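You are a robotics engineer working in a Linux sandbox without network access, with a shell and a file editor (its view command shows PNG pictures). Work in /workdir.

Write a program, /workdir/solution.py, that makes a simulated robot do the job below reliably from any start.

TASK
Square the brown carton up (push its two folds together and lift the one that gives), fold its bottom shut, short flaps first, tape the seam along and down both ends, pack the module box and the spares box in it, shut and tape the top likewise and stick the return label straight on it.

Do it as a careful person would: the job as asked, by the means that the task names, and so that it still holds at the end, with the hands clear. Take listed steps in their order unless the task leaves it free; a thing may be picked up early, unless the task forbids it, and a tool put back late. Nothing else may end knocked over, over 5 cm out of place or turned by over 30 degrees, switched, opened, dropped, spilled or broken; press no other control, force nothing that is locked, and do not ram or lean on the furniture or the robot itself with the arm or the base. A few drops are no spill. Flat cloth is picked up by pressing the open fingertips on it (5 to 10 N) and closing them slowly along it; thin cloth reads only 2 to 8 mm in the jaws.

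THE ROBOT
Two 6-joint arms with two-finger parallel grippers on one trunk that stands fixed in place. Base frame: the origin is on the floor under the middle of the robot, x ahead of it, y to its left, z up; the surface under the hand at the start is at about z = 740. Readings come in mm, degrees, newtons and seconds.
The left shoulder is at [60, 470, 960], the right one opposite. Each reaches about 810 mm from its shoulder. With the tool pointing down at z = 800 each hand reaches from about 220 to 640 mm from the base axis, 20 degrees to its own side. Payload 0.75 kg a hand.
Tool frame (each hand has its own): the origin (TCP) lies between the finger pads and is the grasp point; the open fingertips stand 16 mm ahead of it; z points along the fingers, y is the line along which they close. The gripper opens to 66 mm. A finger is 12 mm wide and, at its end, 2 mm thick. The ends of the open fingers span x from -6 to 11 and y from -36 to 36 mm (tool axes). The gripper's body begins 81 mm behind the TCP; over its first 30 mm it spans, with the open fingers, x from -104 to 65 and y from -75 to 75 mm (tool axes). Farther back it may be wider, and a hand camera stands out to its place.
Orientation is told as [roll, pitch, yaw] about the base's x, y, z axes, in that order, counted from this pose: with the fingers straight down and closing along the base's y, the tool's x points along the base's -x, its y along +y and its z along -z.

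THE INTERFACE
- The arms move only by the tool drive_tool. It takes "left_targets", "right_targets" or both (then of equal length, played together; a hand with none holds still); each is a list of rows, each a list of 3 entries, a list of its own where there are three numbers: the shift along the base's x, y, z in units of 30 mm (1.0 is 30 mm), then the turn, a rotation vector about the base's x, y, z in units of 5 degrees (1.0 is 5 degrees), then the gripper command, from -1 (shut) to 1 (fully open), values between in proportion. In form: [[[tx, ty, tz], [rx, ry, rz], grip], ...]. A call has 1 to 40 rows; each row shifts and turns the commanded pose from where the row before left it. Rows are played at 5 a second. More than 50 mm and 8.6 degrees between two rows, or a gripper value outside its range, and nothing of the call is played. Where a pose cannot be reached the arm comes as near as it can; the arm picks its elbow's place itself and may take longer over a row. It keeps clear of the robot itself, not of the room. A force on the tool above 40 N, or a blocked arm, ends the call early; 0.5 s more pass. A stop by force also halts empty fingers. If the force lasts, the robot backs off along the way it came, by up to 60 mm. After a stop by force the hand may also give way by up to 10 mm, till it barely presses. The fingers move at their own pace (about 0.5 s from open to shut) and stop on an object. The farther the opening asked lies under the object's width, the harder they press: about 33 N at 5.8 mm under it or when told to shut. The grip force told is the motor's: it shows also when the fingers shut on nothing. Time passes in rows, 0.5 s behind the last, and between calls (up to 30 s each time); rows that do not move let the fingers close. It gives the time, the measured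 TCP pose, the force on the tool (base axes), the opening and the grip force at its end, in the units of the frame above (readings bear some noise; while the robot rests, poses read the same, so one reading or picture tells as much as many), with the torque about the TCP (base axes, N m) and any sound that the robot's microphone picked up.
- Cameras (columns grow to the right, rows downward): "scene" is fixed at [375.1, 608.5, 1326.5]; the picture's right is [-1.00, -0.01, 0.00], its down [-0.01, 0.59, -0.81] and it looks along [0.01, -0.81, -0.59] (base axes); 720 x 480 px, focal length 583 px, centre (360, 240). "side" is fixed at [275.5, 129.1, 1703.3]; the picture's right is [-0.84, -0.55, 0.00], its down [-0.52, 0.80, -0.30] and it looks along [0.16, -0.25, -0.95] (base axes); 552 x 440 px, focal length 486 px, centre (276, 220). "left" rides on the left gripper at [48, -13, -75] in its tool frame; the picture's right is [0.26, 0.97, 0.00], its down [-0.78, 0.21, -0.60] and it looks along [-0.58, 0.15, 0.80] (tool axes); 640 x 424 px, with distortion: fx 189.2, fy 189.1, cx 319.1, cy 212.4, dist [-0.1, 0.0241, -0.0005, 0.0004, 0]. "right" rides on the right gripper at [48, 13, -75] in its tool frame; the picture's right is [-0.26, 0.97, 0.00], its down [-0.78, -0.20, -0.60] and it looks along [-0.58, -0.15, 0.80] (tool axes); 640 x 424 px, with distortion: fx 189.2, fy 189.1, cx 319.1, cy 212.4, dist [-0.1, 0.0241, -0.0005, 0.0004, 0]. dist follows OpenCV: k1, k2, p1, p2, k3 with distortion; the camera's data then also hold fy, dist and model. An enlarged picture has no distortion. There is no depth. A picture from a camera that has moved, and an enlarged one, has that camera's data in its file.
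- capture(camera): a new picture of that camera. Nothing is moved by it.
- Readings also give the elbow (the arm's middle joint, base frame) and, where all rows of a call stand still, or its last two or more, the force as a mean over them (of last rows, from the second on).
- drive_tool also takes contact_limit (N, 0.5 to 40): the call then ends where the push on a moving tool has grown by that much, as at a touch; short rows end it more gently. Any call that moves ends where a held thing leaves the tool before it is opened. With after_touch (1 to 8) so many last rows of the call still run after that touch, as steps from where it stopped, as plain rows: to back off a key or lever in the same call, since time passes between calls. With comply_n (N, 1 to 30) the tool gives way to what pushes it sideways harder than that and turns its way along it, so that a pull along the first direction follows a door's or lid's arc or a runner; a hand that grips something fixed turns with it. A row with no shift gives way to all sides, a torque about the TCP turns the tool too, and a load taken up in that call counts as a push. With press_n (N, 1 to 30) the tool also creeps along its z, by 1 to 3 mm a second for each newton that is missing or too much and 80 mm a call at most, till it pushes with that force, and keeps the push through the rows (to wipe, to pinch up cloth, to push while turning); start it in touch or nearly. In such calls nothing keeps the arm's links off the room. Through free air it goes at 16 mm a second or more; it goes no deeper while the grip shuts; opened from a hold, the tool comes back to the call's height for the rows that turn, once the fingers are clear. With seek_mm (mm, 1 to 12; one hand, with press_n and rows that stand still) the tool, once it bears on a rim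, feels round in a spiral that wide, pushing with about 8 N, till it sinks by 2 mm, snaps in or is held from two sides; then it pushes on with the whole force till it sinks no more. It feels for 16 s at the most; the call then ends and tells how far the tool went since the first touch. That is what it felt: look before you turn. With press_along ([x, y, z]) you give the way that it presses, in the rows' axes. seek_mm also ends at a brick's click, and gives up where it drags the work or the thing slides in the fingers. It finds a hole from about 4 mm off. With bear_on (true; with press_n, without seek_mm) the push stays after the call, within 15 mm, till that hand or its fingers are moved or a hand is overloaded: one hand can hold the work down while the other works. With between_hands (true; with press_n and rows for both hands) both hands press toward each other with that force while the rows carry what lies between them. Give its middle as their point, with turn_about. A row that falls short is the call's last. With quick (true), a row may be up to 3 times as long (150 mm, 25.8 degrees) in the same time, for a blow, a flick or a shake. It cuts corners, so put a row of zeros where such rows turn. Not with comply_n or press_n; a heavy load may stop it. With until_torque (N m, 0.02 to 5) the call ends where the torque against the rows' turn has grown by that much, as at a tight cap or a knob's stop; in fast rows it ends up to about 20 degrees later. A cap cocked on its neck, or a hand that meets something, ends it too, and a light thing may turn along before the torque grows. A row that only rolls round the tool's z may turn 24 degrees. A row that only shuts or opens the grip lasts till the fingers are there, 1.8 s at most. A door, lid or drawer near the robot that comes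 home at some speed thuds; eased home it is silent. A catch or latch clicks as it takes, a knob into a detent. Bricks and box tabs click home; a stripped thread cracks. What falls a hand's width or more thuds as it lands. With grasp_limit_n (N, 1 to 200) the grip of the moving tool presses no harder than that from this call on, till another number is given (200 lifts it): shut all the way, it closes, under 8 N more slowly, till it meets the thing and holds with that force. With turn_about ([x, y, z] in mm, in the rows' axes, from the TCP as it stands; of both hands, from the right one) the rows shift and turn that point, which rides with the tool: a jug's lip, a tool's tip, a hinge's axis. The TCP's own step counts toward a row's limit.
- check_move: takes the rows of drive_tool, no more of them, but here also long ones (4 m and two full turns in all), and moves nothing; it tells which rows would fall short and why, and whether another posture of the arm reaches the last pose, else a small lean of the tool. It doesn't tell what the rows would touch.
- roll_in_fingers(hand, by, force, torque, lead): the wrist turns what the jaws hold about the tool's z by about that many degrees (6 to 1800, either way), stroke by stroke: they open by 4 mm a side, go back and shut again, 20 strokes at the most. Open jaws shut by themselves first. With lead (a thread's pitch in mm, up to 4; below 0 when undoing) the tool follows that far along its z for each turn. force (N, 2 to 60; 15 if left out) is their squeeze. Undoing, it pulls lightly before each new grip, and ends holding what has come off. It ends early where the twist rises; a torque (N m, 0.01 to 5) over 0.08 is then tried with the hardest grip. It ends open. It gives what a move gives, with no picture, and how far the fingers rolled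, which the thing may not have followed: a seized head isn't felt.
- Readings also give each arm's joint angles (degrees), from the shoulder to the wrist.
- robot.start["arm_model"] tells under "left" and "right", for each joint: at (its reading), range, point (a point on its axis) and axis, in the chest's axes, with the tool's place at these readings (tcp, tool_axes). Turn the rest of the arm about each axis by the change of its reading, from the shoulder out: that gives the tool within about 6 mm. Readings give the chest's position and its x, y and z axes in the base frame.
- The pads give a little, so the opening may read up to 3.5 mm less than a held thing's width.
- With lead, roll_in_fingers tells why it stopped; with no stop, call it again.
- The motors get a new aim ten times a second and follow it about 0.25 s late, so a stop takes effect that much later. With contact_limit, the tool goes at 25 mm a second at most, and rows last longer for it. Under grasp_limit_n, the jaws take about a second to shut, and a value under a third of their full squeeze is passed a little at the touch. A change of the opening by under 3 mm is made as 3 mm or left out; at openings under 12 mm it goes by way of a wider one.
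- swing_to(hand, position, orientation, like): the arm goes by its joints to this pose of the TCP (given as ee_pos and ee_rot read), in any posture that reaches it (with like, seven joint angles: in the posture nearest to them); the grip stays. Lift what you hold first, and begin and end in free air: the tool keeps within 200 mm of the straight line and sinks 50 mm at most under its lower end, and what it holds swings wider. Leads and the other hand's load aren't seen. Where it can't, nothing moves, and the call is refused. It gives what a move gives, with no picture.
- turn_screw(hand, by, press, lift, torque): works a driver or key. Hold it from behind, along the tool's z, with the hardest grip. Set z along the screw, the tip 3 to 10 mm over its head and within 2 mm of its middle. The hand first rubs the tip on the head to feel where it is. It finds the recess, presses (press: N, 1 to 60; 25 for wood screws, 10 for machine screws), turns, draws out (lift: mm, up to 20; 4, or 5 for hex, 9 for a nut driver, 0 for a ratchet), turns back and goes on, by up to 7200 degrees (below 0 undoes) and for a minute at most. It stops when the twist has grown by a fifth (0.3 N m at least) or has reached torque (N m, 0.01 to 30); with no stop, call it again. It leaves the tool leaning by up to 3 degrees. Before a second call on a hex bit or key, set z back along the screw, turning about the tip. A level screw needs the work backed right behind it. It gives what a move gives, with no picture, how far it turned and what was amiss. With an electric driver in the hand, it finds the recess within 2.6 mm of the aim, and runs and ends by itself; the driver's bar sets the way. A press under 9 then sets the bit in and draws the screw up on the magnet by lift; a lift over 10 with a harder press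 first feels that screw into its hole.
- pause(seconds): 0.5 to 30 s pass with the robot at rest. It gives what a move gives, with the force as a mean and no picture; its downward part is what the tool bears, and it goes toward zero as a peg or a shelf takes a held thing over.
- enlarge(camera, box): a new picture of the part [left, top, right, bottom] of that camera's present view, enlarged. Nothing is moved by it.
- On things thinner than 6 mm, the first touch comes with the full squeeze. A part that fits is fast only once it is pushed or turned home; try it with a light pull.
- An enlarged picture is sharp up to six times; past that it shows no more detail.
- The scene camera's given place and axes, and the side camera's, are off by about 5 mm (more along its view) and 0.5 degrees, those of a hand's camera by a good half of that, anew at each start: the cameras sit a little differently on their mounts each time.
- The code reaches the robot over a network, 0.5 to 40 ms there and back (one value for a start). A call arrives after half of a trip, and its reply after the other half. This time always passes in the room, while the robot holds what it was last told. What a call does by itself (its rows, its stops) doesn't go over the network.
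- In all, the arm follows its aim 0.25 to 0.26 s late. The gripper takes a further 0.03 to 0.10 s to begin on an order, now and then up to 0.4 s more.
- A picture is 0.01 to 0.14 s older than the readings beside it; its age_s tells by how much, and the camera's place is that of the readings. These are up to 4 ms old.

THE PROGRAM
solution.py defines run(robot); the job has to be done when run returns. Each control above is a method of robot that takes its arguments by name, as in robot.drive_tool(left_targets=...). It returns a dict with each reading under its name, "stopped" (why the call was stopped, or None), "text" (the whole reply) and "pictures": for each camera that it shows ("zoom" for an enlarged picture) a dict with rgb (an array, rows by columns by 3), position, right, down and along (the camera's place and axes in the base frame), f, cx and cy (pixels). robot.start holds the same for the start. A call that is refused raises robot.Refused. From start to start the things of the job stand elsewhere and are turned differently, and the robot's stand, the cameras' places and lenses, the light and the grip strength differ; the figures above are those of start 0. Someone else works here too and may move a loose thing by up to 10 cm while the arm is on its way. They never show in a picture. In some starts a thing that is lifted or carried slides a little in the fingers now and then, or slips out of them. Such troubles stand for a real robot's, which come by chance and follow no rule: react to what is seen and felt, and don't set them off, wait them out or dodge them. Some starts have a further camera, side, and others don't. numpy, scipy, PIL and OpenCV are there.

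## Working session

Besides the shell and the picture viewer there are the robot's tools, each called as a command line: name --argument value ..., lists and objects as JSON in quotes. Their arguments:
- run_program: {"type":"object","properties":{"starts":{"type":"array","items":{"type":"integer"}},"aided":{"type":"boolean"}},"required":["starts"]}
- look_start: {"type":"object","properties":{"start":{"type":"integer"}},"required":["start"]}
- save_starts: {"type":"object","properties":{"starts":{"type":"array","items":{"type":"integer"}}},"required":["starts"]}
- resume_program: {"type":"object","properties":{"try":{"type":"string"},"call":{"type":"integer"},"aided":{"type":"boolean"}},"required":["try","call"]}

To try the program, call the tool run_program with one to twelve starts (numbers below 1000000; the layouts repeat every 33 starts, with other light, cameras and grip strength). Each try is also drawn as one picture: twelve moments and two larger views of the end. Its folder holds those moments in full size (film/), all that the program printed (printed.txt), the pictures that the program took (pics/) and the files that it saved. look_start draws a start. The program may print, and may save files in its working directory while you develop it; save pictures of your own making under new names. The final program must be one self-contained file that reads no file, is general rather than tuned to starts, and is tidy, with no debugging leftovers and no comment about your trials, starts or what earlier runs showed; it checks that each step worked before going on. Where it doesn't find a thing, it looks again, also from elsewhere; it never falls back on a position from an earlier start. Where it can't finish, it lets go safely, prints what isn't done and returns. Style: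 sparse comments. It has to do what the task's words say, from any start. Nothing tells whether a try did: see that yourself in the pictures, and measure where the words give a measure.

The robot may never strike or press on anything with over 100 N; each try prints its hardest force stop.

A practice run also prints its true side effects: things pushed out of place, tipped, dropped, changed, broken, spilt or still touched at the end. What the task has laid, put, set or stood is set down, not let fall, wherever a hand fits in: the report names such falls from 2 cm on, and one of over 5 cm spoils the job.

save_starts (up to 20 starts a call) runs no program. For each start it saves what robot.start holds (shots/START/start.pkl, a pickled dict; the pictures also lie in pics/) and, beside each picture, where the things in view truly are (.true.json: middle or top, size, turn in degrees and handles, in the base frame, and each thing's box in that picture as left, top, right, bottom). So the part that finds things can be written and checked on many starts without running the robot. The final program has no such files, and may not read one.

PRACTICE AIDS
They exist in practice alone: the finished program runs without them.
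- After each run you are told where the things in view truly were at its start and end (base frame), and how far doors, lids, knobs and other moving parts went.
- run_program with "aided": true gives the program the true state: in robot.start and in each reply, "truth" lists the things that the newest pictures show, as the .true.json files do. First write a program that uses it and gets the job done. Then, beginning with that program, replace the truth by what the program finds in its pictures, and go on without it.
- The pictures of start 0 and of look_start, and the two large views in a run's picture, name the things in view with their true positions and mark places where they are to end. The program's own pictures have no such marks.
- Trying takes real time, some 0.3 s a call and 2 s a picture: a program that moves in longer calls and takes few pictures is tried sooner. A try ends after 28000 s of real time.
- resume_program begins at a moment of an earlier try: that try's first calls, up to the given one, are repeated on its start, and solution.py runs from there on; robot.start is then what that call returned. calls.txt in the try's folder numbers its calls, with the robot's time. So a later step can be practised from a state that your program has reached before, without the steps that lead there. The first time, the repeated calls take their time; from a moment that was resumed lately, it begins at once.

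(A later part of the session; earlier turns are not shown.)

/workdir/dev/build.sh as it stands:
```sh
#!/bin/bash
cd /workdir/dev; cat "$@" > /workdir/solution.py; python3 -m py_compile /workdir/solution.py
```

```bash
cd /workdir; wc -l src/*.py; cat b.sh; cat src/build.sh; grep -n "^def \|^class \|    def " src/job.py
```

```text
   245 src/arm.py
   196 src/base.py
   195 src/hook.py
   629 src/job.py
   137 src/know.py
   165 src/plan.py
   221 src/see.py
   187 src/shape.py
    24 src/t_sv.py
    90 src/view.py
   239 src/ways.py
  2328 total
#!/bin/bash
# b.sh "python settings" [run call]  -> solution.py with hooks; with run+call embeds the state for resume
cd /workdir/src; cat base.py view.py shape.py see.py arm.py ways.py plan.py know.py job.py hook.py > ../solution.py; echo "$1" >> ../solution.py
if [ -n "$2" ]; then python3 - "$2" "$3" <<'P'
import sys, pickle, zlib, base64, glob
S = pickle.load(open(glob.glob(f'/workdir/runs/{sys.argv[1]}*/log.pkl')[0], 'rb'))[1]
s = [s for s in S.values() if pickle.loads(s)[0] == int(sys.argv[2])][0]
open('/workdir/solution.py', 'a').write(f'Dev.STATE = {base64.b64encode(zlib.compress(s))!r}\n'); print('resume at call', pickle.loads(s)[0])
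P
fi
python3 -m py_compile ../solution.py; python3 -m pyflakes ../solution.py 2>/dev/null | grep -v "imported but\|redefinition"
#!/bin/bash
cd /workdir/src; cat "$@" > /workdir/solution.py; python3 -m py_compile /workdir/solution.py
7:def part(ways, i, j=None): return {h: way[i:j] for h, way in ways.items()}
10:class Job(Watcher):
11:    def __init__(self, robot):
16:    def grasp(self, h, thing, plan, width, idle=None, **limit):
30:    def lift(self, h, thing, way, weight):
36:    def set_down(self, T):
49:    def put_back(self):
54:    def carry(self, h, thing, Q, target=None):
56:        def plan():
79:    def draw_out(self, thing):
92:    def park(self, thing, keep_out, goal=None):
93:        def plan(*without): return plan_parking(thing, self.room(*without), keep_out, self.front, goal)
107:    def clear_away(self, clouds, later=()):
114:    def drag(self, x):
128:    def make_room(self):
141:    def wall_angle(self): return 1.5 if self.carton.state == 'flat' else self.carton.x[3]
143:    def square_up(self):
161:    def touch_folds(self, a):
172:        def before_fold(d): return tf(d * C[:3, 0]) @ lifting(R, a)
181:    def push_folds(self, R, a):
183:        def span(): return norm(tip(self.left.pose()) - tip(self.right.pose()))
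198:    def lift_fold(self, L, R, a):
214:    def stand(self):
235:    def measure(self):
240:    def fold_short_flaps(self):
244:        def ways():
266:    def take_long_flap(self):
281:    def fold_long_flap(self, h):
285:        def on(a): return long_flap(tube.rim(), h, side, a)
303:    def fold_long_flaps(self):
326:    def shove_gun(self, x):
334:    def take_gun(self):
338:        def plan():
348:    def return_gun(self):
359:    def roll_on_end(self, inward, *poses):
370:    def tape(self):
375:        def T(*p): return rolling(U, *p) @ inv(grip)
376:        def aside(z): return U @ tool([-70, 55, z], -50, 45)
405:    def ends_taped(self):
413:    def seal(self):
436:    def turn_over(self):
446:        def squeeze(i, force=7): return {'f' + h[0]: -SIGN[h] * force * path[i][:3, :3] @ DIAGONAL for h in HANDS}
463:    def pinch(self, *hands):
468:    def unpinch(self, *hands, grip=0.1):
472:    def slide(self):
493:    def bend(self, walls, flaps):
506:    def open_up(self):
511:    def pack(self, thing):
521:    def peel(self):
540:    def pat(self, Q, *places):
549:    def lay_label(self):
566:    def stick(self):
580:    def let_go(self):
603:    def steps(self):
611:def run(robot):
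```

```bash
cd /workdir; sed -n 1,330p src/job.py
```

```text
# ---------------------------------------------------------------- the job

SLACK = np.zeros(3)


def part(ways, i, j=None): return {h: way[i:j] for h, way in ways.items()}


class Job(Watcher):
    def __init__(self, robot):
        super().__init__(robot)
        self.label, self.held, self.hold = return_label(), None, None
        self.fold_height, self.homes = 0.0, {}

    def grasp(self, h, thing, plan, width, idle=None, **limit):
        """Shut the fingers on a thing; the way that plan() gives comes down to the grasp in its third pose."""
        arm, way = self.arm[h], self.approach(thing, lambda: {h: plan()}, idle)[h]
        self.move(h, way[1], hold=1)
        self.settle(h, within=2)
        self.confirm(thing)
        self.move(h, way[2], step=8, hold=1)
        if norm(arm.miss()) > 7:
            raise Trouble(f'the fingers do not get down round the {thing.name}')
        self.move(h, grip=-1, rows=6, **limit)
        if abs(arm.width() - width) > 4:
            raise Trouble(f'the {thing.name} is not between the fingers')
        return way

    def lift(self, h, thing, way, weight):
        self.held = h, thing, way[:3]
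        self.away.append(thing)
        self.arm[h].bear(weight, at(inv(way[2]) @ thing.pose(), cloud(thing.local, 40)))
        self.move(h, way[1::-1], step=12, hold=1)

    def set_down(self, T):
        h, thing, _ = self.held
        arm = self.arm[h]
        self.move(h, up(T, 18), step=15)
        arm.bear()
        self.move(h, T, step=5, hold=1)
        if not arm.gripping() or arm.miss()[2] > 12:
            raise Trouble(f'the {thing.name} does not come down in its place')
        self.move(h, grip=min(1, arm.width() / 33 - 0.15), rows=4, grasp_limit_n=200)
        self.held = None
        self.away.remove(thing)
        self.move(h, up(T, 60), step=15)

    def put_back(self):
        h, _, way = self.held
        self.enter(**{h: way, other(h): [HOME[other(h)]]})
        self.set_down(way[2])

    def carry(self, h, thing, Q, target=None):
        """Bring a box to the pose Q, which rides with the thing `target` if there is one."""
        def plan():
            found = plan_carry(h, thing, Q, self.room(thing))
            if not found:
                raise Trouble(f'the {thing.name} is out of reach')
            return found

        self.move(h, grip=1)
        way = self.grasp(h, thing, plan, thing.size[1] - 1, other(h), grasp_limit_n=18)
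        self.lift(h, thing, way, 1.5)
        grip = inv(way[2]) @ thing.pose()
        Q = way[5] @ grip
        self.move(h, way[3:5], step=20, hold=1)
        if target:
            Q = inv(target.pose()) @ Q
            self.locate(target, self.looks())
            Q = target.pose() @ Q
        T = Q @ inv(self.in_hand(h, thing, grip, other(h)))
        self.move(h, up(T, max(way[4][2, 3] - T[2, 3], 30)))
        self.settle(h, within=2)
        self.set_down(T)
        thing.x = A([*Q[:2, 3], yaw_of(Q)])
        self.move(h, up(T, max(way[4][2, 3] - T[2, 3], 60)))

    def draw_out(self, thing):
        room = self.room(thing)
        h, Q = plan_drawing(thing, room, self.front)
        self.move(h, grip=-1)
        way = self.approach(thing, lambda: {h: drawing(h, thing, Q, room)}, other(h))[h]
        self.move(h, way[1], step=15)
        self.move(h, way[2], step=5)
        self.move(h, push=-5 * EZ, rows=2, hold=1)
        self.move(h, way[3], push=2 * unit(tip(way[3]) - tip(way[2])) - 5 * EZ, step=8, hold=1)
        self.move(h, [up(way[3], 15), way[4]], push=SLACK, step=15)
        thing.x = np.r_[Q[:2, 3], thing.x[2]]
        self.find(thing)

    def park(self, thing, keep_out, goal=None):
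        def plan(*without): return plan_parking(thing, self.room(*without), keep_out, self.front, goal)

        if not graspable(thing, thing.pose(), self.room(thing), self.attempt):
            self.draw_out(thing)
        found = plan(thing)
        if not found and goal is not None and (crowded := plan(*self.boxes)):
            self.clear_away([at(crowded[1], cloud(block([0, 0, 20], [190, 120, 10]), 15))])
            found = plan(thing)
        if not found:
            raise Trouble(f'there is no place for the {thing.name}')
        h, Q = found
        self.carry(h, thing, Q)
        self.find(thing)

    def clear_away(self, clouds, later=()):
        """Set the boxes aside that lie in the way of these clouds of points."""
        zone = Room(footprint(*clouds), [])
        for thing in self.boxes:
            if thing not in self.away and zone(at(thing.pose(), cloud(thing.local, 10))).min() < 12:
                self.park(thing, footprint(*clouds, *later))

    def drag(self, x):
        high = 140 * sd(self.wall_angle() - 1.5)
        self.go(gl=-1, gr=-1)
        ways = self.approach(self.carton, lambda: dragging(self.carton.pose(), place(x), self.room(self.carton), high))
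        self.go(**{h: up(way[1], 14) for h, way in ways.items()}, step=15)
        self.go(**part(ways, 1, 2), step=6)
        self.go(fl=-5 * EZ, fr=-5 * EZ, rows=2, hold=1)
        ways = {h: [up(T, self.arm[h].miss()[2]) for T in way[1:-1]] for h, way in ways.items()}
        self.go(**part(ways, 0, 1), **{'f' + h[0]: 2.5 * unit(tip(way[-1]) - tip(way[-2])) - 5 * EZ for h, way in ways.items()}, rows=2)
        self.go(**part(ways, 1), step=12, hold=1)
        self.go(**{h: up(arm.pose(), 60 + high) for h, arm in self.arm.items()}, fl=SLACK, fr=SLACK)
        self.carton = flat_carton(x)
        self.review()

    def make_room(self):
        for slack in (0, 2, 4, 6, 8):
            room, flat = self.room(self.carton, *self.boxes), flat_carton(self.carton.x[:3])
            plan = plan_squaring(flat, self.boxes, room, self.front, self.station, slack)
            if plan:
                x, clouds = plan
                tube = Tube('inverted', self.station, 90, [90] * 4)
                self.clear_away(clouds, flip_clouds(tube, *plan_flip(tube, room, self.front)))
                if (x == flat.x).all():
                    return
                self.drag(x)
        raise Trouble('there is no room to square the carton up')

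    def wall_angle(self): return 1.5 if self.carton.state == 'flat' else self.carton.x[3]

    def square_up(self):
        if self.wall_angle() > 78 - self.attempt:
            return
        if self.wall_angle() < 15 or spare(squaring(self.carton.pose())) < 2:
            self.make_room()
        carton, planned, a = self.carton, self.carton.x, self.wall_angle()
        self.go(gl=-1, gr=-1)
        self.approach(carton, lambda: squaring(carton.pose()))
        if norm(carton.x[:3] - planned[:3]) > 25:
            raise Trouble('the carton has moved')
        L, R = self.touch_folds(a)
        self.lift_fold(L, R, self.push_folds(R, a))
        self.carton = Tube('lying', carton.x, 85)
        self.review()
        if self.wall_angle() <= 77 - self.attempt:
            self.fold_height = max(self.fold_height - 1.5, -3)
            raise Trouble('the walls do not stand square')

    def touch_folds(self, a):
        """Set a fingertip against each fold; returns the carton's pose as each hand feels it."""
        C = self.carton.pose()
        self.go(left=at_left_fold(C, -110, 28), right=at_right_fold(C, 254, 22))
        self.settle(*HANDS)
        self.confirm(self.carton)
        self.go(left=at_left_fold(C, -109, 5), right=at_right_fold(C, 254, 5), step=4, hold=1)
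        L = up(C, self.feel('left') - BENCH - 1.5)
        self.go(left=at_left_fold(L, -109, 1), fl=-8 * EZ)
        R = up(C, self.feel('right') - BENCH + self.fold_height) @ tf([-8, 0, 0])

        def before_fold(d): return tf(d * C[:3, 0]) @ lifting(R, a)

        self.go(right=[before_fold(19), before_fold(16)], step=4 + a / 4, hold=1)
        self.settle('right', within=0.8)
        self.go(right=before_fold(11), step=3, hold=1)
        R = up(R, np.clip(-self.right.miss()[2], -3, 3))
        self.go(right=before_fold(0), step=4, hold=1)
        return L, R

    def push_folds(self, R, a):
        """Raise the right fold a little and push till it gives; returns the angle of the walls then."""
        def span(): return norm(tip(self.left.pose()) - tip(self.right.pose()))

        ex, b = R[:3, 0], min(a + 22, 90)
        self.go(fl=7 * ex - 8 * EZ, fr=10 * closing(R, a), rows=6, hold=1)
        before = span()
        self.go(right=arc(R, a, b), fr=10 * closing(R, b), step=5, hold=1)
        for force in (14, 18, 22, 26):
            if span() > before - 5:
                self.go(fl=0.75 * force * ex - 8 * EZ, fr=force * closing(R, b), rows=3, hold=1)
        if span() > before - 5:
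            self.go(right=lifting(R, a), fl=SLACK, fr=SLACK, step=8)
            self.fold_height = min(self.fold_height + 1.5, 3)
            raise Trouble('the folds do not give')
        return b

    def lift_fold(self, L, R, a):
        """From the upright on, the left hand is in the way, and the right one holds the carton by pressing down."""
        ex, b = R[:3, 0], min(a + 15, 92)
        self.go(right=arc(R, a, b), fr=11 * closing(R, b), fl=7 * ex - 8 * EZ, step=8)
        self.go(right=arc(R, b, 95), fr=9 * closing(R, 95), fl=6 * ex - 8 * EZ, step=10, hold=1)
        self.go(fr=-6 * ex - 18 * EZ, rows=3, hold=1)
        self.go(left=squaring(L)['left'][3:], fl=SLACK)
        self.go(right=arc(R, 95, OVERBEND), fr=-16 * EZ, step=8, hold=2)
        for force in (20, 24, 28):
            if tip(self.right.pose())[2] > at(R, right_fold(OVERBEND))[2] + 4:
                self.go(fr=-force * EZ, rows=2, hold=2)
        self.go(right=arc(R, OVERBEND, 115), fr=SLACK, step=10)
        self.go(right=arc(up(R, 2), 115, 88), step=10)
        self.go(right=up(self.right.goal, 12), step=4)
        self.go(right=tf(50 * ex + 60 * EZ) @ self.right.goal)

    def stand(self):
        tube, arm = self.carton, self.right
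        if tube.state == 'lying':
            self.clear_away([tube_cloud(tube, standing(tube, self.station)[1])])
            self.go(gr=1)
            way = self.approach(tube, lambda: {'right': standing(tube, self.station)[0]}, 'left')['right']
            self.go(right=way[1], step=15)
            self.settle('right')
            self.confirm(tube)
            self.go(right=way[2:4], step=12, hold=1)
            self.pinch('right')
            arm.bear(1.1, at(inv(way[3]), [tube.middle()[:3, 3]]))
            self.go(right=way[4:-2], step=15, hold=1)
            arm.bear()
            self.go(right=way[-2], step=5, hold=1)
            self.go(gr=-0.3, rows=4)
            self.go(right=way[-1], step=15)
            self.carton = Tube('inverted', landing(self.station), tube.x[3])
            self.find(self.carton)
        self.slide()

    def measure(self):
        if not self.locate(self.carton, self.looks()) and not self.attempt:
            raise Trouble('the carton is not where it should be')
        return self.carton.rim()

    def fold_short_flaps(self):
        """The right hand stays on both of them."""
        tube = self.carton

        def ways():
            U = tube.rim()
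            return {'left': [up(short_left(U, -15), 70), short_left(U, -15), short_left(U, 105)],
                    'right': [up(short_right(U, -12), 50), short_right(U, -12), on_both_short(U)]}

        self.go(gl=-0.33, gr=1)
        way = self.approach(tube, ways)
        self.confirm(tube)
        self.go(**part(way, 1, 2))
        U = tube.rim()
        ex = U[:3, 0]
        self.go(left=short_left(U, 0), right=short_right(U, 0), step=8)
        self.go(left=short_left(U, 15), right=short_right(U, 15), fl=4 * ex, fr=-4 * ex, step=5)
        self.go(left=[short_left(U, a) for a in range(30, 106, 15)], right=[short_right(U, a) for a in range(30, 106, 15)],
                fl=-5 * EZ, fr=-4 * EZ, step=10)
        self.go(right=on_both_short(U), step=6, hold=1)
        self.go(left=[short_left(U, 60), up(short_left(U, -15), 45)], fl=SLACK, fr=-10 * EZ, hold=1)
        tube.x[[3, 5, 7]] = 89, 100, 100
        if not self.locate(tube, self.looks()) or tube.x[3] < 80:
            tube.x[[3, 5, 7]] = 70, 0, 0
            raise Trouble('the short flaps have not gone in')

    def take_long_flap(self):
        """A twist bends the left flap over the short ones without pushing the carton away, and frees the right hand."""
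        tube = self.carton
        U = tube.rim()
        way = creasing(U, min(tube.x[6], 57))
        self.enter(U[2, 3] + 20, left=way)
        self.go(gl=0.1 if tube.x[6] < 35 else -0.15, rows=2)
        self.go(left=way[1], step=15, hold=1)
        self.pinch('left')
        self.go(left=way[2:8], fl=-5 * EZ, turn=4, hold=1)
        if self.right.push.any():
            self.go(right=up(self.right.goal, 110), fr=SLACK, step=15)
        self.go(left=way[8:], turn=4, hold=1)
        tube.x[5:] = 90, 57, 90

    def fold_long_flap(self, h):
        """The push is straight down, unless the other hand holds the carton."""
        tube, side, press = self.carton, -SIGN[h], self.arm[other(h)].push

        def on(a): return long_flap(tube.rim(), h, side, a)

        a = min(tube.x[5 + side], 75)
        self.move(h, grip=-1)
        self.enter(tube.rim()[2, 3] + 20, **{h: [back(on(a - 15), 65), on(a - 15), on(90)]})
        inward, a = -side * self.measure()[:3, 1] * press.any(), min(tube.x[5 + side], 75)
        self.move(h, on(a - 15))
        self.move(h, on(a), step=8)
        for b in (b for b in (-10, 15, 35, 52, 72, 90) if b > a + 5):
            force = min(1 + (b - a) / 4, 5 + b / 10) if b < 90 else 18
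            self.move(h, on(b), push=force * (cd(b) * inward - sd(b) * EZ), step=6, hold=b // 90,
                      **{'f' + other(h)[0]: press - 0.7 * force * cd(b) * inward})
            if b > 70 and self.arm[h].miss()[2] > 8:
                raise Trouble('a long flap does not go down')
        if self.arm[h].miss()[2] < -9:
            raise Trouble('the hand has slipped off a long flap')
        tube.x[5 + side] = 90

    def fold_long_flaps(self):
        """The left hand stays on both of them."""
        tube = self.carton
        self.fold_long_flap('right')
        if self.left.gripping():
            self.go(fl=SLACK)
            self.unpinch('left', grip=-0.35)
            self.go(left=up(self.left.goal, 45))
            tube.x[6] = 40
        self.fold_long_flap('left')
        U = tube.rim()
        one = self.left.goal
        self.go(left=up(one, 7), fl=SLACK, step=4)
        for share in (0.33, 0.67, 1):
            self.go(left=up(blend(one, on_both_long(U), share), 7), gl=2 * share - 1, step=8)
        self.go(left=on_both_long(U), fl=-14 * EZ, step=3, hold=1)
        self.go(right=up(self.right.goal, 100), fr=SLACK)
        tube.x[3:] = 90
        self.stand_by('right', tube)
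        self.carton = self.likeliest(self.looks(), [tube, *variants(tube)]) or tube
        if min(self.carton.x[[4, 6]]) < 75 or self.left.miss()[2] > 10:
            raise Trouble('a long flap stands open')

    def shove_gun(self, x):
        self.go(gr=0.5)
        way = self.grasp('right', self.gun, lambda: shoving_gun(self.gun.pose(), place(x), self.room(self.gun)), 21)
        self.go(right=way[3], step=8, turn=2, hold=1)
        self.gun.x = x
```

```bash
cd /workdir; sed -n 330,640p src/job.py
```

```text
        self.gun.x = x
        self.go(gr=0.5, rows=4)
        self.go(right=way[4], step=15)

    def take_gun(self):
        """A gun that lies too near the trunk or the carton is slid away first."""
        gun = self.gun

        def plan():
            if gun_ease(gun.x, self.carton) < 1:
                raise Trouble('the tape gun is hard to reach')
            return reaching_gun(gun.pose())

        if gun_ease(gun.x, self.carton) < 4:
            self.shove_gun(plan_gun(gun, self.homes.setdefault(gun.name, gun.x), self.carton, self.room(gun)))
        self.go(gr=0.5)
        self.lift('right', gun, self.grasp('right', gun, plan, 21), 4.5)

    def return_gun(self):
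        """If the gun was slid away or has slipped from the hand, it goes back to its place."""
        gun = self.gun
        for _ in range(3 * (gun.name in self.homes)):
            self.find(gun)
            off = gun.x - self.homes[gun.name]
            if norm(off[:2]) > 25 or abs(wrap(off[2])) > 12:
                self.shove_gun(self.homes[gun.name])
            else:
                break

    def roll_on_end(self, inward, *poses):
        """Press the roller on an end wall at each pose, harder till tape is heard to run; tells whether it ran unbroken."""
        force, sounds = 8, []
        for T in poses:
            for force in range(force, 13, 2):
                self.go(right=T, fr=force * inward, fl=-0.7 * force * inward - 16 * EZ, rows=3, step=6, hold=1)
                if 'rip' in self.heard:
                    break
            sounds.append(self.listen())
        return all('rip' in sound and 'snap' not in sound for sound in sounds)

    def tape(self):
        """Roll the tape up one end, along the seam and down the other end; tells whether it was heard to run so."""
        U = self.carton.rim()
        grip = self.in_hand('right', self.gun, inv(gun_grip()))

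        def T(*p): return rolling(U, *p) @ inv(grip)
        def aside(z): return U @ tool([-70, 55, z], -50, 45)

        self.enter(right=[T(*p) for p in TAPE_PASS])
        grip = self.in_hand('right', self.gun, grip, 'left', 'scene')
        if self.gun.match < 0.5 and self.attempt < 2:
            raise Trouble('the tape gun has turned in the fingers')
        ex, self.right.point = U[:3, 0], at(grip, ROLLER + [0, 0, 29])
        self.go(right=T(132, -37, 35))
        self.settle('right')
        self.listen()
        self.go(right=T(115, -37, 35), step=5)
        near = self.roll_on_end(-ex, T(115, -37, 37), T(115, -4, 37))
        self.go(right=T(114, 22, 30), fr=SLACK, fl=-14 * EZ, step=4)
        self.go(right=[T(92, 22, 22), T(90, 12, 20)], step=6)
        self.go(fr=-7 * EZ, rows=3, hold=1)
        self.go(right=T(25, 12, 10), fr=-2 * ex - 7 * EZ, step=8, hold=1)
        self.go(left=up(self.left.goal, 30), fl=SLACK, step=10)
        self.go(left=aside(35), gl=0)
        self.go(left=aside(3.5), step=8)
        self.go(fl=-16 * EZ, rows=3, hold=1)
        self.go(right=[T(-50, 12, -20), T(-90, 12, -44)], step=8, hold=1)
        self.go(right=[T(-112, 15, -50), T(-124, 3, -55), T(-124, -14, -58)], fr=SLACK, fl=-3 * ex - 16 * EZ, step=5, hold=1)
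        along = self.listen()
        far = self.roll_on_end(ex, T(-115, -14, -62), T(-115, -45, -62))
        self.go(right=T(-140, -45, -58), fr=SLACK, step=8)
        self.right.point = TIP
        self.go(right=[T(-140, 50, -25), T(0, 70, 0)], step=20)
        return near and far and 'rip' in along and 'snap' not in along

    def ends_taped(self):
        """Look at each end wall; None stands for one that is not to be seen."""
        U = self.carton.rim()
        sights = ([eye(at(U, [104, 0, -20]), far, yaw_of(U) + aside, 45)] for aside in (145, 135, 125) for far in (300, 260))
        self.enter(right=easiest('right', sights, 12, self.room()))
        views = self.looks()
        return [tape_shows(views, U, end) for end in (1, -1)]

    def seal(self):
        if max(self.carton.x[[4, 6]]) < 75:
            self.slide()
            if self.carton.x[3] < 80:
                self.bend(132, 0)
                self.slide()
            if max(self.carton.x[[4, 6]]) < 41:
                self.fold_short_flaps()
            self.take_long_flap()
        self.fold_long_flaps()
        self.take_gun()
        whole = self.tape()
        self.go(left=up(self.left.goal, 15), fl=SLACK, step=5)
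        self.go(left=back(up(self.left.goal, 15), 70))
        self.put_back()
        self.review()
        if min(self.carton.x[[4, 6]]) < 78:
            raise Trouble('the tape does not hold the flaps')
        self.carton = Tube(self.carton.state, self.carton.x, 90, [90] * 4, taped=True)
        seen = self.ends_taped()
        if not (whole and False not in seen or self.attempt > 2 and (whole or all(seen))):
            raise Trouble('the tape has not run from end to end')

    def turn_over(self):
        tube = self.carton
        if tube.state == 'upright':
            return
        x, sense = plan_flip(tube, self.room(tube, *self.boxes), self.front)
        self.clear_away(flip_clouds(tube, x, sense))
        self.go(gl=1, gr=1)
        ways = self.approach(tube, lambda: flipping(tube.x, x, sense)[0])
        path = flipping(tube.x, x, sense)[1]

        def squeeze(i, force=7): return {'f' + h[0]: -SIGN[h] * force * path[i][:3, :3] @ DIAGONAL for h in HANDS}

        self.go(**part(ways, 1, 2))
        self.settle(*HANDS)
        self.confirm(tube)
        self.go(**part(ways, 2, 3), step=6)
        self.go(**squeeze(0), rows=4, hold=1)
        self.go(**part(ways, 3, 5), step=15)
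        self.go(**part(ways, 5, 14), **squeeze(11))
        self.go(**part(ways, 14, -3), **squeeze(-1), hold=1)
        self.go(**part(ways, -3, -2), step=6, hold=1)
        self.carton = Tube('upright', x)
        self.go(**squeeze(0, 0), rows=3)
        self.go(**part(ways, -2, -1), step=10)
        self.go(**part(ways, -1))
        self.find(self.carton)

    def pinch(self, *hands):
        self.go(**{'g' + h[0]: -1 for h in hands}, rows=4)
        if not all(1 < self.arm[h].width() < 6 for h in hands):
            raise Trouble('the card is not between the fingers')

    def unpinch(self, *hands, grip=0.1):
        self.go(**{'g' + h[0]: grip for h in hands}, rows=3)
        self.go(**{h: back(self.arm[h].goal, 60) for h in hands})

    def slide(self):
        """Draw the open carton to the station, if it is not there."""
        tube = self.carton
        for _ in range(3):
            tube.face(self.station[2])
            wide = max(tube.x[[4, 6]]) < 35
            shift, turn = (32, 12) if not wide else (12, 6) if self.attempt else (20, 9)
            if norm(tube.x[:2] - self.station[:2]) < shift and abs(tube.x[2] - self.station[2]) < turn:
                return
            self.clear_away([tube_cloud(tube, [tube.middle(), tube.middle([*self.station, 90])])])
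            h = max(HANDS, key=lambda h: min(spare(sliding(tube, self.station, h)), 10) + (h == 'right') * (3 if wide else -3))
            self.move(h, grip=0.2 if wide else -0.1)
            way = self.approach(tube, lambda: sliding(tube, self.station, h), other(h))[h]
            self.move(h, way[1], step=15, hold=1)
            self.pinch(h)
            self.move(h, way[2:], step=20, hold=1)
            tube.x[:3] = self.station
            self.unpinch(h, grip=0.1 if wide else -0.35)
            self.find(tube)
        raise Trouble('the carton does not come along')

    def bend(self, walls, flaps):
        """Bend the walls or the long flaps to these angles, and let them spring back."""
        tube = self.carton
        self.go(gl=0.2, gr=0.2)
        ways = self.approach(tube, lambda: bending(tube, walls, flaps))
        self.go(**part(ways, 1, 2), step=15, hold=1)
        self.pinch(*HANDS)
        self.go(**part(ways, 2), hold=1)
        self.go(**{h: way[-2:-5:-1] for h, way in ways.items()})
        tube.x[[3, 4, 6]] = min(walls, 90), 0.45 * flaps, 0.45 * flaps
        self.unpinch(*HANDS)
        self.find(tube)

    def open_up(self):
        self.slide()
        self.bend(90, -60)
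        self.slide()

    def pack(self, thing):
        tube = self.carton
        Q = up(tube.pose(), 7 + sum(t.size[2] for t in self.boxes if t in self.away))
        self.find(thing)
        if (np.abs(at(inv(Q), thing.pose()[:3, 3]))[:2] > [100, 70]).any():
            if not plan_carry('right', thing, Q, self.room(thing), margin=min(3 * self.attempt, 6)):
                self.park(thing, 0 * self.unknown, Q)
            self.carry('right', thing, Q, tube)
        self.away.append(thing)

    def peel(self):
        feeder = self.feeder
        self.find(feeder)
        hold = label_hold(up(feeder.pose(), 75), label_place(self.carton.rim()))
        self.go(gl=-0.2)
        way = self.approach(feeder, lambda: {'left': peeling(up(feeder.pose(), 75), hold)}, 'right')['left']
        self.go(left=way[1])
        self.settle('left')
        self.confirm(feeder)
        self.go(left=way[2], step=8, hold=1)
        self.go(gl=-1, rows=4)
        self.go(left=way[3], step=4, hold=1)
        self.go(left=way[4], step=6, hold=1)
        self.go(left=way[5], step=15, hold=1)
        paper = at(feeder.pose(), np.insert(border(0, (50, 84)), 2, 75, axis=1))[None]
        if np.median([(v.shows(paper) @ colours('white', 'grey')).mean() for v in self.looks()]) > 0.7:
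            raise Trouble('the label has stayed on the feeder')
        self.hold = hold

    def pat(self, Q, *places):
        self.go(gr=0.1)
        self.enter(Q[2, 3], right=[over_label(Q, places[0], 60), over_label(Q, places[-1], 0)])
        for y in places:
            self.go(right=over_label(Q, y, 15), step=15)
            self.go(right=over_label(Q, y, 3), step=6)
            self.go(fr=-6 * EZ, rows=2, hold=1)
            self.go(right=up(self.right.goal, 12), fr=SLACK)

    def lay_label(self):
        tube, hold, grip = self.carton, self.hold, label_grip(self.hold)
        self.left.bear(0, at(grip, cloud(self.label.local, 30)))
        way = self.approach(tube, lambda: {'left': laying(label_place(tube.rim()), hold)}, 'right')['left']
        self.left.bear()
        Q = label_place(tube.rim())
        self.go(left=up(way[1], 14))
        slip = grip @ inv(self.in_hand('left', self.label, grip, 'right', 'scene'))
        self.go(left=up(way[1], 14) @ slip)
        self.settle('left')
        self.go(left=[T @ slip for T in way[1:]], step=4, hold=1)
        self.pat(Q, 40, 15)
        self.hold = None
        self.go(left=on_label(Q, -35, 14, hold, 62) @ slip, gl=-0.6, rows=4)
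        self.go(left=on_label(Q, -70, 14, hold, 62) @ slip, step=5, hold=1)
        self.go(left=on_label(Q, -120, 80, hold, 62))

    def stick(self):
        tube = self.carton
        if self.hold:
            self.lay_label()
        Q = label_place(tube.rim())
        self.pat(Q, -10, -30, -44)
        self.go(right=over_label(Q, -44, 90))
        self.find(tube)
        label = return_label(Q[2, 3] + 0.5 - BENCH, [*Q[:2, 3], yaw_of(Q)])
        if not self.locate(label, self.looks(), 80):
            raise Trouble('the label is not to be seen on the carton')
        if abs(wrap(label.x[2] - tube.x[2], 90)) > 6:
            print('Not done: the label is not straight')

    def let_go(self):
        """Release what is pinched, draw the hands back, and put back what has been taken up."""
        keep = self.held[0] if self.held else 'left' if self.hold else None
        pressing = [h for h, arm in self.arm.items() if arm.goal[2, 2] < -0.6 and not arm.gripping()]
        for h, arm in self.arm.items():
            arm.relax()
            arm.point = TIP
            if h != keep or self.held and not arm.gripping():
                arm.bear()
            if h != keep and arm.gripping():
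                self.move(h, grip=min(1, arm.width() / 33 - 0.3), rows=3, grasp_limit_n=200)
        for h, arm in self.arm.items():
            with suppress(Trouble):
                away = EZ if h in pressing else np.maximum(-arm.goal[:3, 2], [-1, -1, 0.5])
                self.move(h, tf(50 * away) @ arm.goal, step=12, hold=1)
        if self.held and self.arm[keep].gripping():
            self.put_back()
        elif self.held:
            lost, self.held = self.held[1], None
            self.homes.setdefault(lost.name, lost.x)
            self.away.remove(lost)
            self.move(keep, grip=1, grasp_limit_n=200)

    def steps(self):
        return [('finding the things', self.survey), ('squaring the carton up', self.square_up), ('standing it on end', self.stand),
                ('shutting and taping its bottom', self.seal), ('turning it over', self.turn_over), ('spreading its flaps', self.open_up),
                *((f'packing the {thing.name}', lambda thing=thing: self.pack(thing)) for thing in self.boxes),
                ('shutting and taping its top', self.seal), ('peeling the label off', self.peel), ('sticking it on', self.stick),
                ('putting the tape gun back', self.return_gun)]


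def run(robot):
    job = Job(robot)
    steps = job.steps()
    for i, (what, step) in enumerate(steps):
        for job.attempt in range(8):
            try:
                if job.attempt:
                    job.let_go()
                if job.attempt and i:
                    job.review()
                step()
                break
            except Trouble as why:
                print(f'Trouble with {what}: {why}')
        else:
            with suppress(Trouble):
                job.let_go()
            print('Not done:', ', '.join(what for what, _ in steps[i:]))
            return
```

```bash
cd /workdir; cat src/arm.py
```

```text
# ---------------------------------------------------------------- moving the arms

HOME = {h: tool([400, -330 * SIGN[h], 990], 0) for h in HANDS}


class Arm:
    """One arm. `goal` is where the tool should truly be, `aim` is what the motors were told for that."""

    def __init__(self, side, reply):
        self.side, self.reply = side, reply
        self.camera, self.offset, self.foot = Camera(side), np.zeros(6), np.eye(4)
        self.bias, self.trim, self.way = np.zeros(6), np.zeros(6), np.zeros(6)
        self.push, self.point, self.load = np.zeros(3), TIP, (0, np.zeros(3))
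        self.grip, self.adrift, self.outline = 1.0, False, OUTLINE
        self.q = self.joints()
        self.goal = self.pose()
        self.aim = tf(self.goal[:3, 3] + [1, 0, 7.5], DOWN)

    def read(self):
        R = Rotation.from_euler('xyz', self.reply[self.side + '_ee_rot'], degrees=True).as_matrix()
        return tf(self.reply[self.side + '_ee_pos'], R @ DOWN)

    def joints(self):
        rough = np.delete(A(self.reply[self.side + '_joint angles'], float), 2)
        q = follow(self.side, self.read(), rough)
        return q if q is not None and np.abs(q - rough).max() < 0.5 else rough

    def reach(self, q): return self.foot @ fk(self.side, q)
    def pose(self): return self.reach(self.joints() + self.offset)
    def width(self): return self.reply[self.side + '_gripper_width']
    def force(self): return self.reply[self.side + '_contact_force']
    def gripping(self): return self.width() > 33 * (1 + self.grip) + 1
    def miss(self): return tip(self.pose()) - tip(self.goal)

    def bear(self, weight=0.0, points=np.zeros((0, 3))):
        """Allow for a held thing, given by points in the tool's frame."""
        self.load, self.outline = (weight, points.sum(0) / max(len(points), 1)), np.vstack([OUTLINE, points])

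    def angles(self, T, near=None):
        q = follow(self.side, inv(self.foot) @ T, self.q if near is None else near)
        if q is None:
            raise Trouble(f'the {self.side} arm does not reach that far')
        return q

    def calibrate(self):
        self.q = self.q + self.camera.error[:6] - self.offset
        self.offset, self.foot = self.camera.error[:6].copy(), foot(self.side, self.camera.error)
        self.goal = self.reach(self.q)

    def aim_for(self, q):
        ahead = lead(self.side, q, self.push, self.point, self.load) + FRICTION * self.way + self.bias + self.trim
        return fk(self.side, q - self.offset + ahead)

    def vet(self, way):
        q = self.q
        for T in way:
            q, last = self.angles(T, q), q
            if min((q - LIMITS[0]).min(), (LIMITS[1] - q).min()) < 0 or np.abs(q - last).max() > 45:
                raise Trouble(f'the {self.side} arm is at the end of a joint')

    def advance(self, T, push):
        q = self.angles(T)
        self.way = np.clip(self.way + (q - self.q) / 0.2, -1, 1)
        self.q, self.goal, self.push = q, T, push
        return self.aim_for(q)

    def relax(self):
        """Take the place where the tool is for its goal."""
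        self.q = self.joints() + self.offset
        self.goal, self.push, self.way, self.trim = self.pose(), np.zeros(3), np.zeros(6), np.zeros(6)

    def restart(self):
        """Carry on from where a stopped call has left the arm."""
        self.relax()
        self.aim, self.adrift = self.aim_for(self.q), True

    def correct(self, gain):
        """Learn from the miss at rest in free air; returns what is left of it, joint by joint."""
        e = self.angles(self.goal) - self.angles(self.pose())
        if self.adrift:
            self.aim, self.adrift = fk(self.side, self.angles(self.foot @ self.aim) - e), False
            return 0 * e
        if abs(self.q[4]) > 20:
            self.bias += gain * np.clip(e, -1, 1)
        return e


class Arms:
    def __init__(self, robot):
        self.robot, self.scene, self.heard = robot, Camera('scene'), ''
        self.arm = {h: Arm(h, robot.start) for h in HANDS}
        self.left, self.right = self.arm['left'], self.arm['right']

    def call(self, name, **args):
        try:
            reply = getattr(self.robot, name)(**args)
        except self.robot.Refused as why:
            raise Trouble(f'{name} was refused: {why}')
        if 'left_ee_pos' in reply:
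            self.left.reply = self.right.reply = reply
        self.heard += str(reply.get('heard') or '')
        return reply

    def go(self, left=None, right=None, gl=None, gr=None, fl=None, fr=None, step=30.0, turn=6.0, rows=1, hold=0, **more):
        """Move through the poses given for each hand, with grips gl, gr, while the pushes change to fl, fr."""
        ways, pushes = {}, {}
        for arm, way, grip, push in zip((self.left, self.right), (left, right), (gl, gr), (fl, fr)):
            if way is not None or grip is not None or push is not None:
                ways[arm] = [arm.goal] + (way if isinstance(way, list) else [arm.goal if way is None else way])
                pushes[arm] = arm.push, arm.push if push is None else A(push, float)
                arm.grip = arm.grip if grip is None else grip
        poses = []
        for i in range(max(map(len, ways.values())) - 1):
            legs = {arm: (way[min(i, len(way) - 1)], way[min(i + 1, len(way) - 1)]) for arm, way in ways.items()}
            n = max(max(rows, norm(b[:3, 3] - a[:3, 3]) / step, norm(turn_between(a, b)) / turn) for a, b in legs.values())
            n = int(np.ceil(n - 1e-6))
            poses += [{arm: blend(a, b, (j + 1) / n) for arm, (a, b) in legs.items()} for j in range(n)]
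        steps = [{arm: (T, pushes[arm][0] + (pushes[arm][1] - pushes[arm][0]) * (i + 1) / len(poses))
                  for arm, T in row.items()} for i, row in enumerate(poses)]
        for arm in ways:
            arm.vet([row[arm] for row in poses])
        played = [r for row in steps + steps[-1:] * hold for r in self.rows(row)]
        for i in range(0, len(played), 40):
            targets = {arm.side + '_targets': [row[arm] for row in played[i:i + 40]] for arm in ways}
            self.check(self.call('drive_tool', **targets, **more), ways)

    @staticmethod
    def rows(row):
        """A stretched arm goes slowly, as the drag in its joints reads as a great force."""
        moves, n = {}, 1
        for arm, (T, push) in row.items():
            q, aim = arm.q, arm.advance(T, push)
            d, r = aim[:3, 3] - arm.aim[:3, 3], turn_between(arm.aim, aim)
            haste = np.abs(arm.q - q)[:3].max() / np.interp(q[2], [50, 85], [1.5, 6])
            moves[arm], arm.aim, n = (d, r), aim, max(n, int(max(norm(d) / 49, norm(r) / 8.4, haste)) + 1)
        return [{arm: [(d / 30 / n).tolist(), (r / 5 / n).tolist(), float(arm.grip)] for arm, (d, r) in moves.items()}] * n

    def check(self, reply, arms):
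        if reply['stopped']:
            self.left.restart()
            self.right.restart()
            raise Trouble(reply['stopped'])
        if 'out of reach' in reply['text']:
            far = max(norm(arm.miss()) for arm in arms) > 12
            for arm in arms:
                arm.restart()
            if far:
                raise Trouble('an arm fell short of its goal')
        for arm in arms:
            arm.q = follow(arm.side, inv(arm.foot) @ arm.goal, arm.joints() + arm.offset)

    def move(self, h, way=None, grip=None, push=None, **more):
        self.go(**{h: way, 'g' + h[0]: grip, 'f' + h[0]: push}, **more)

    def hop(self, arm, q):
        """A short move by the joints, for where the wrist passes its singular posture."""
        arm.way = np.zeros(6)
        T = arm.aim_for(q)
        angles = Rotation.from_matrix(T[:3, :3] @ DOWN).as_euler('xyz', degrees=True)
        reply = self.call('swing_to', hand=arm.side, position=T[:3, 3].tolist(), orientation=angles.tolist(),
                          like=np.insert(q - arm.offset, 2, 0).tolist())
        arm.aim, arm.goal, arm.q = T, arm.reach(q), q
        self.check(reply, [arm])

    def route(self, h, way, floor):
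        """Joint angles over all things, or above `floor`, to the start of the way, in the wrist posture that suits all of it."""
        arm = self.arm[h]
        way = [inv(arm.foot) @ T for T in way]
        spare, flip = ease(h, way)
        if spare < 1:
            raise Trouble(f'the {h} arm cannot get there')
        return swing(h, arm.q, ik(h, way[0], flip), self.room().floor if floor is None else lambda P: floor, arm.outline)

    def apart(self, **paths):
        """The gap between what the arms sweep on these routes; an arm without one stands still."""
        return gap(*(arm_cloud(h, [*paths[h][::2], paths[h][-1]] if h in paths else [arm.q], arm.outline) for h, arm in self.arm.items()))

    def enter(self, floor=None, **ways):
        """Go to the start of each hand's way: together, one after the other, or with one hand making way first."""
        paths = {h: self.route(h, way, floor) for h, way in ways.items()}
        if len(paths) > 1 and self.apart(**paths) < 40:
            ends = {h: Q[-1:] for h, Q in paths.items()}
            gaps = {h: min(self.apart(**{h: paths[h]}), self.apart(**{**paths, h: ends[h]})) for h in HANDS}
            h = max(HANDS, key=gaps.get)
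            if gaps[h] < min(35, self.apart() - 5, self.apart(**ends) - 5):
                home = {h: self.route(h, [HOME[h]], None) for h in HANDS}
                h = max(HANDS, key=lambda h: self.apart(**{h: home[h]}))
                self.travel({h: home[h]})
                h, floor = other(h), None
            for h in (h, other(h)):
                self.travel({h: self.route(h, ways[h], floor)})
        else:
            self.travel(paths)

    def travel(self, paths):
        rest = {}
        for h, Q in paths.items():
            arm = self.arm[h]
            arm.trim = np.zeros(6)
            if Q[0, 4] * Q[-1, 4] < 0 or np.abs(Q[:, 4]).min() < 4:
                near = np.flatnonzero(np.abs(Q[:, 4]) < 10)
                i, j = near[0], min(near[-1] + 1, len(Q) - 1)
                if i:
                    self.move(h, [arm.reach(q) for q in Q[:i]])
                self.hop(arm, Q[j])
                Q = Q[j:]
            rest[h] = [arm.reach(q) for q in Q]
        self.go(**rest, hold=1)
        for h in paths:
            self.arm[h].correct(0.15)

    def settle(self, *hands, within=1.2):
        """Trim the aim till the hands rest on their goals."""
        for _ in range(3):
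            off = [arm for arm in map(self.arm.get, hands)
                   if max(norm(arm.miss()), norm(turn_between(arm.goal, arm.pose()))) > within]
            if not off:
                return
            for arm in off:
                e = np.clip(arm.correct(0), -3, 3)
                turning = np.abs(e) > 0.12
                arm.trim += e * np.where(turning & (e * arm.way < 0), 0.5, 1)
                arm.way = np.where(turning, np.sign(e), arm.way)
            self.go(**{arm.side: arm.goal for arm in off}, hold=1)

    def feel(self, h):
        """Lower the fingertips till they bear on something; returns their height there."""
        arm = self.arm[h]
        free, friction = arm.miss()[2], arm.force()[2]
        for _ in range(12 if free < 10 else 0):
            self.move(h, up(arm.goal, -1.5), hold=1)
            if arm.miss()[2] > free + (1.6 if arm.force()[2] > friction + 3 else 3):
                return tip(arm.pose())[2]
        raise Trouble(f'the {h} hand does not find the bench')

    def listen(self):
        """The sounds since the last time of listening."""
        heard, self.heard = self.heard, ''
        return heard

    def look(self, h):
        picture, arm = self.call('capture', camera=h)['pictures'][h], self.arm.get(h)
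        return View(picture, arm.camera, arm.joints(), arm.read()) if arm else View(picture, self.scene)
```

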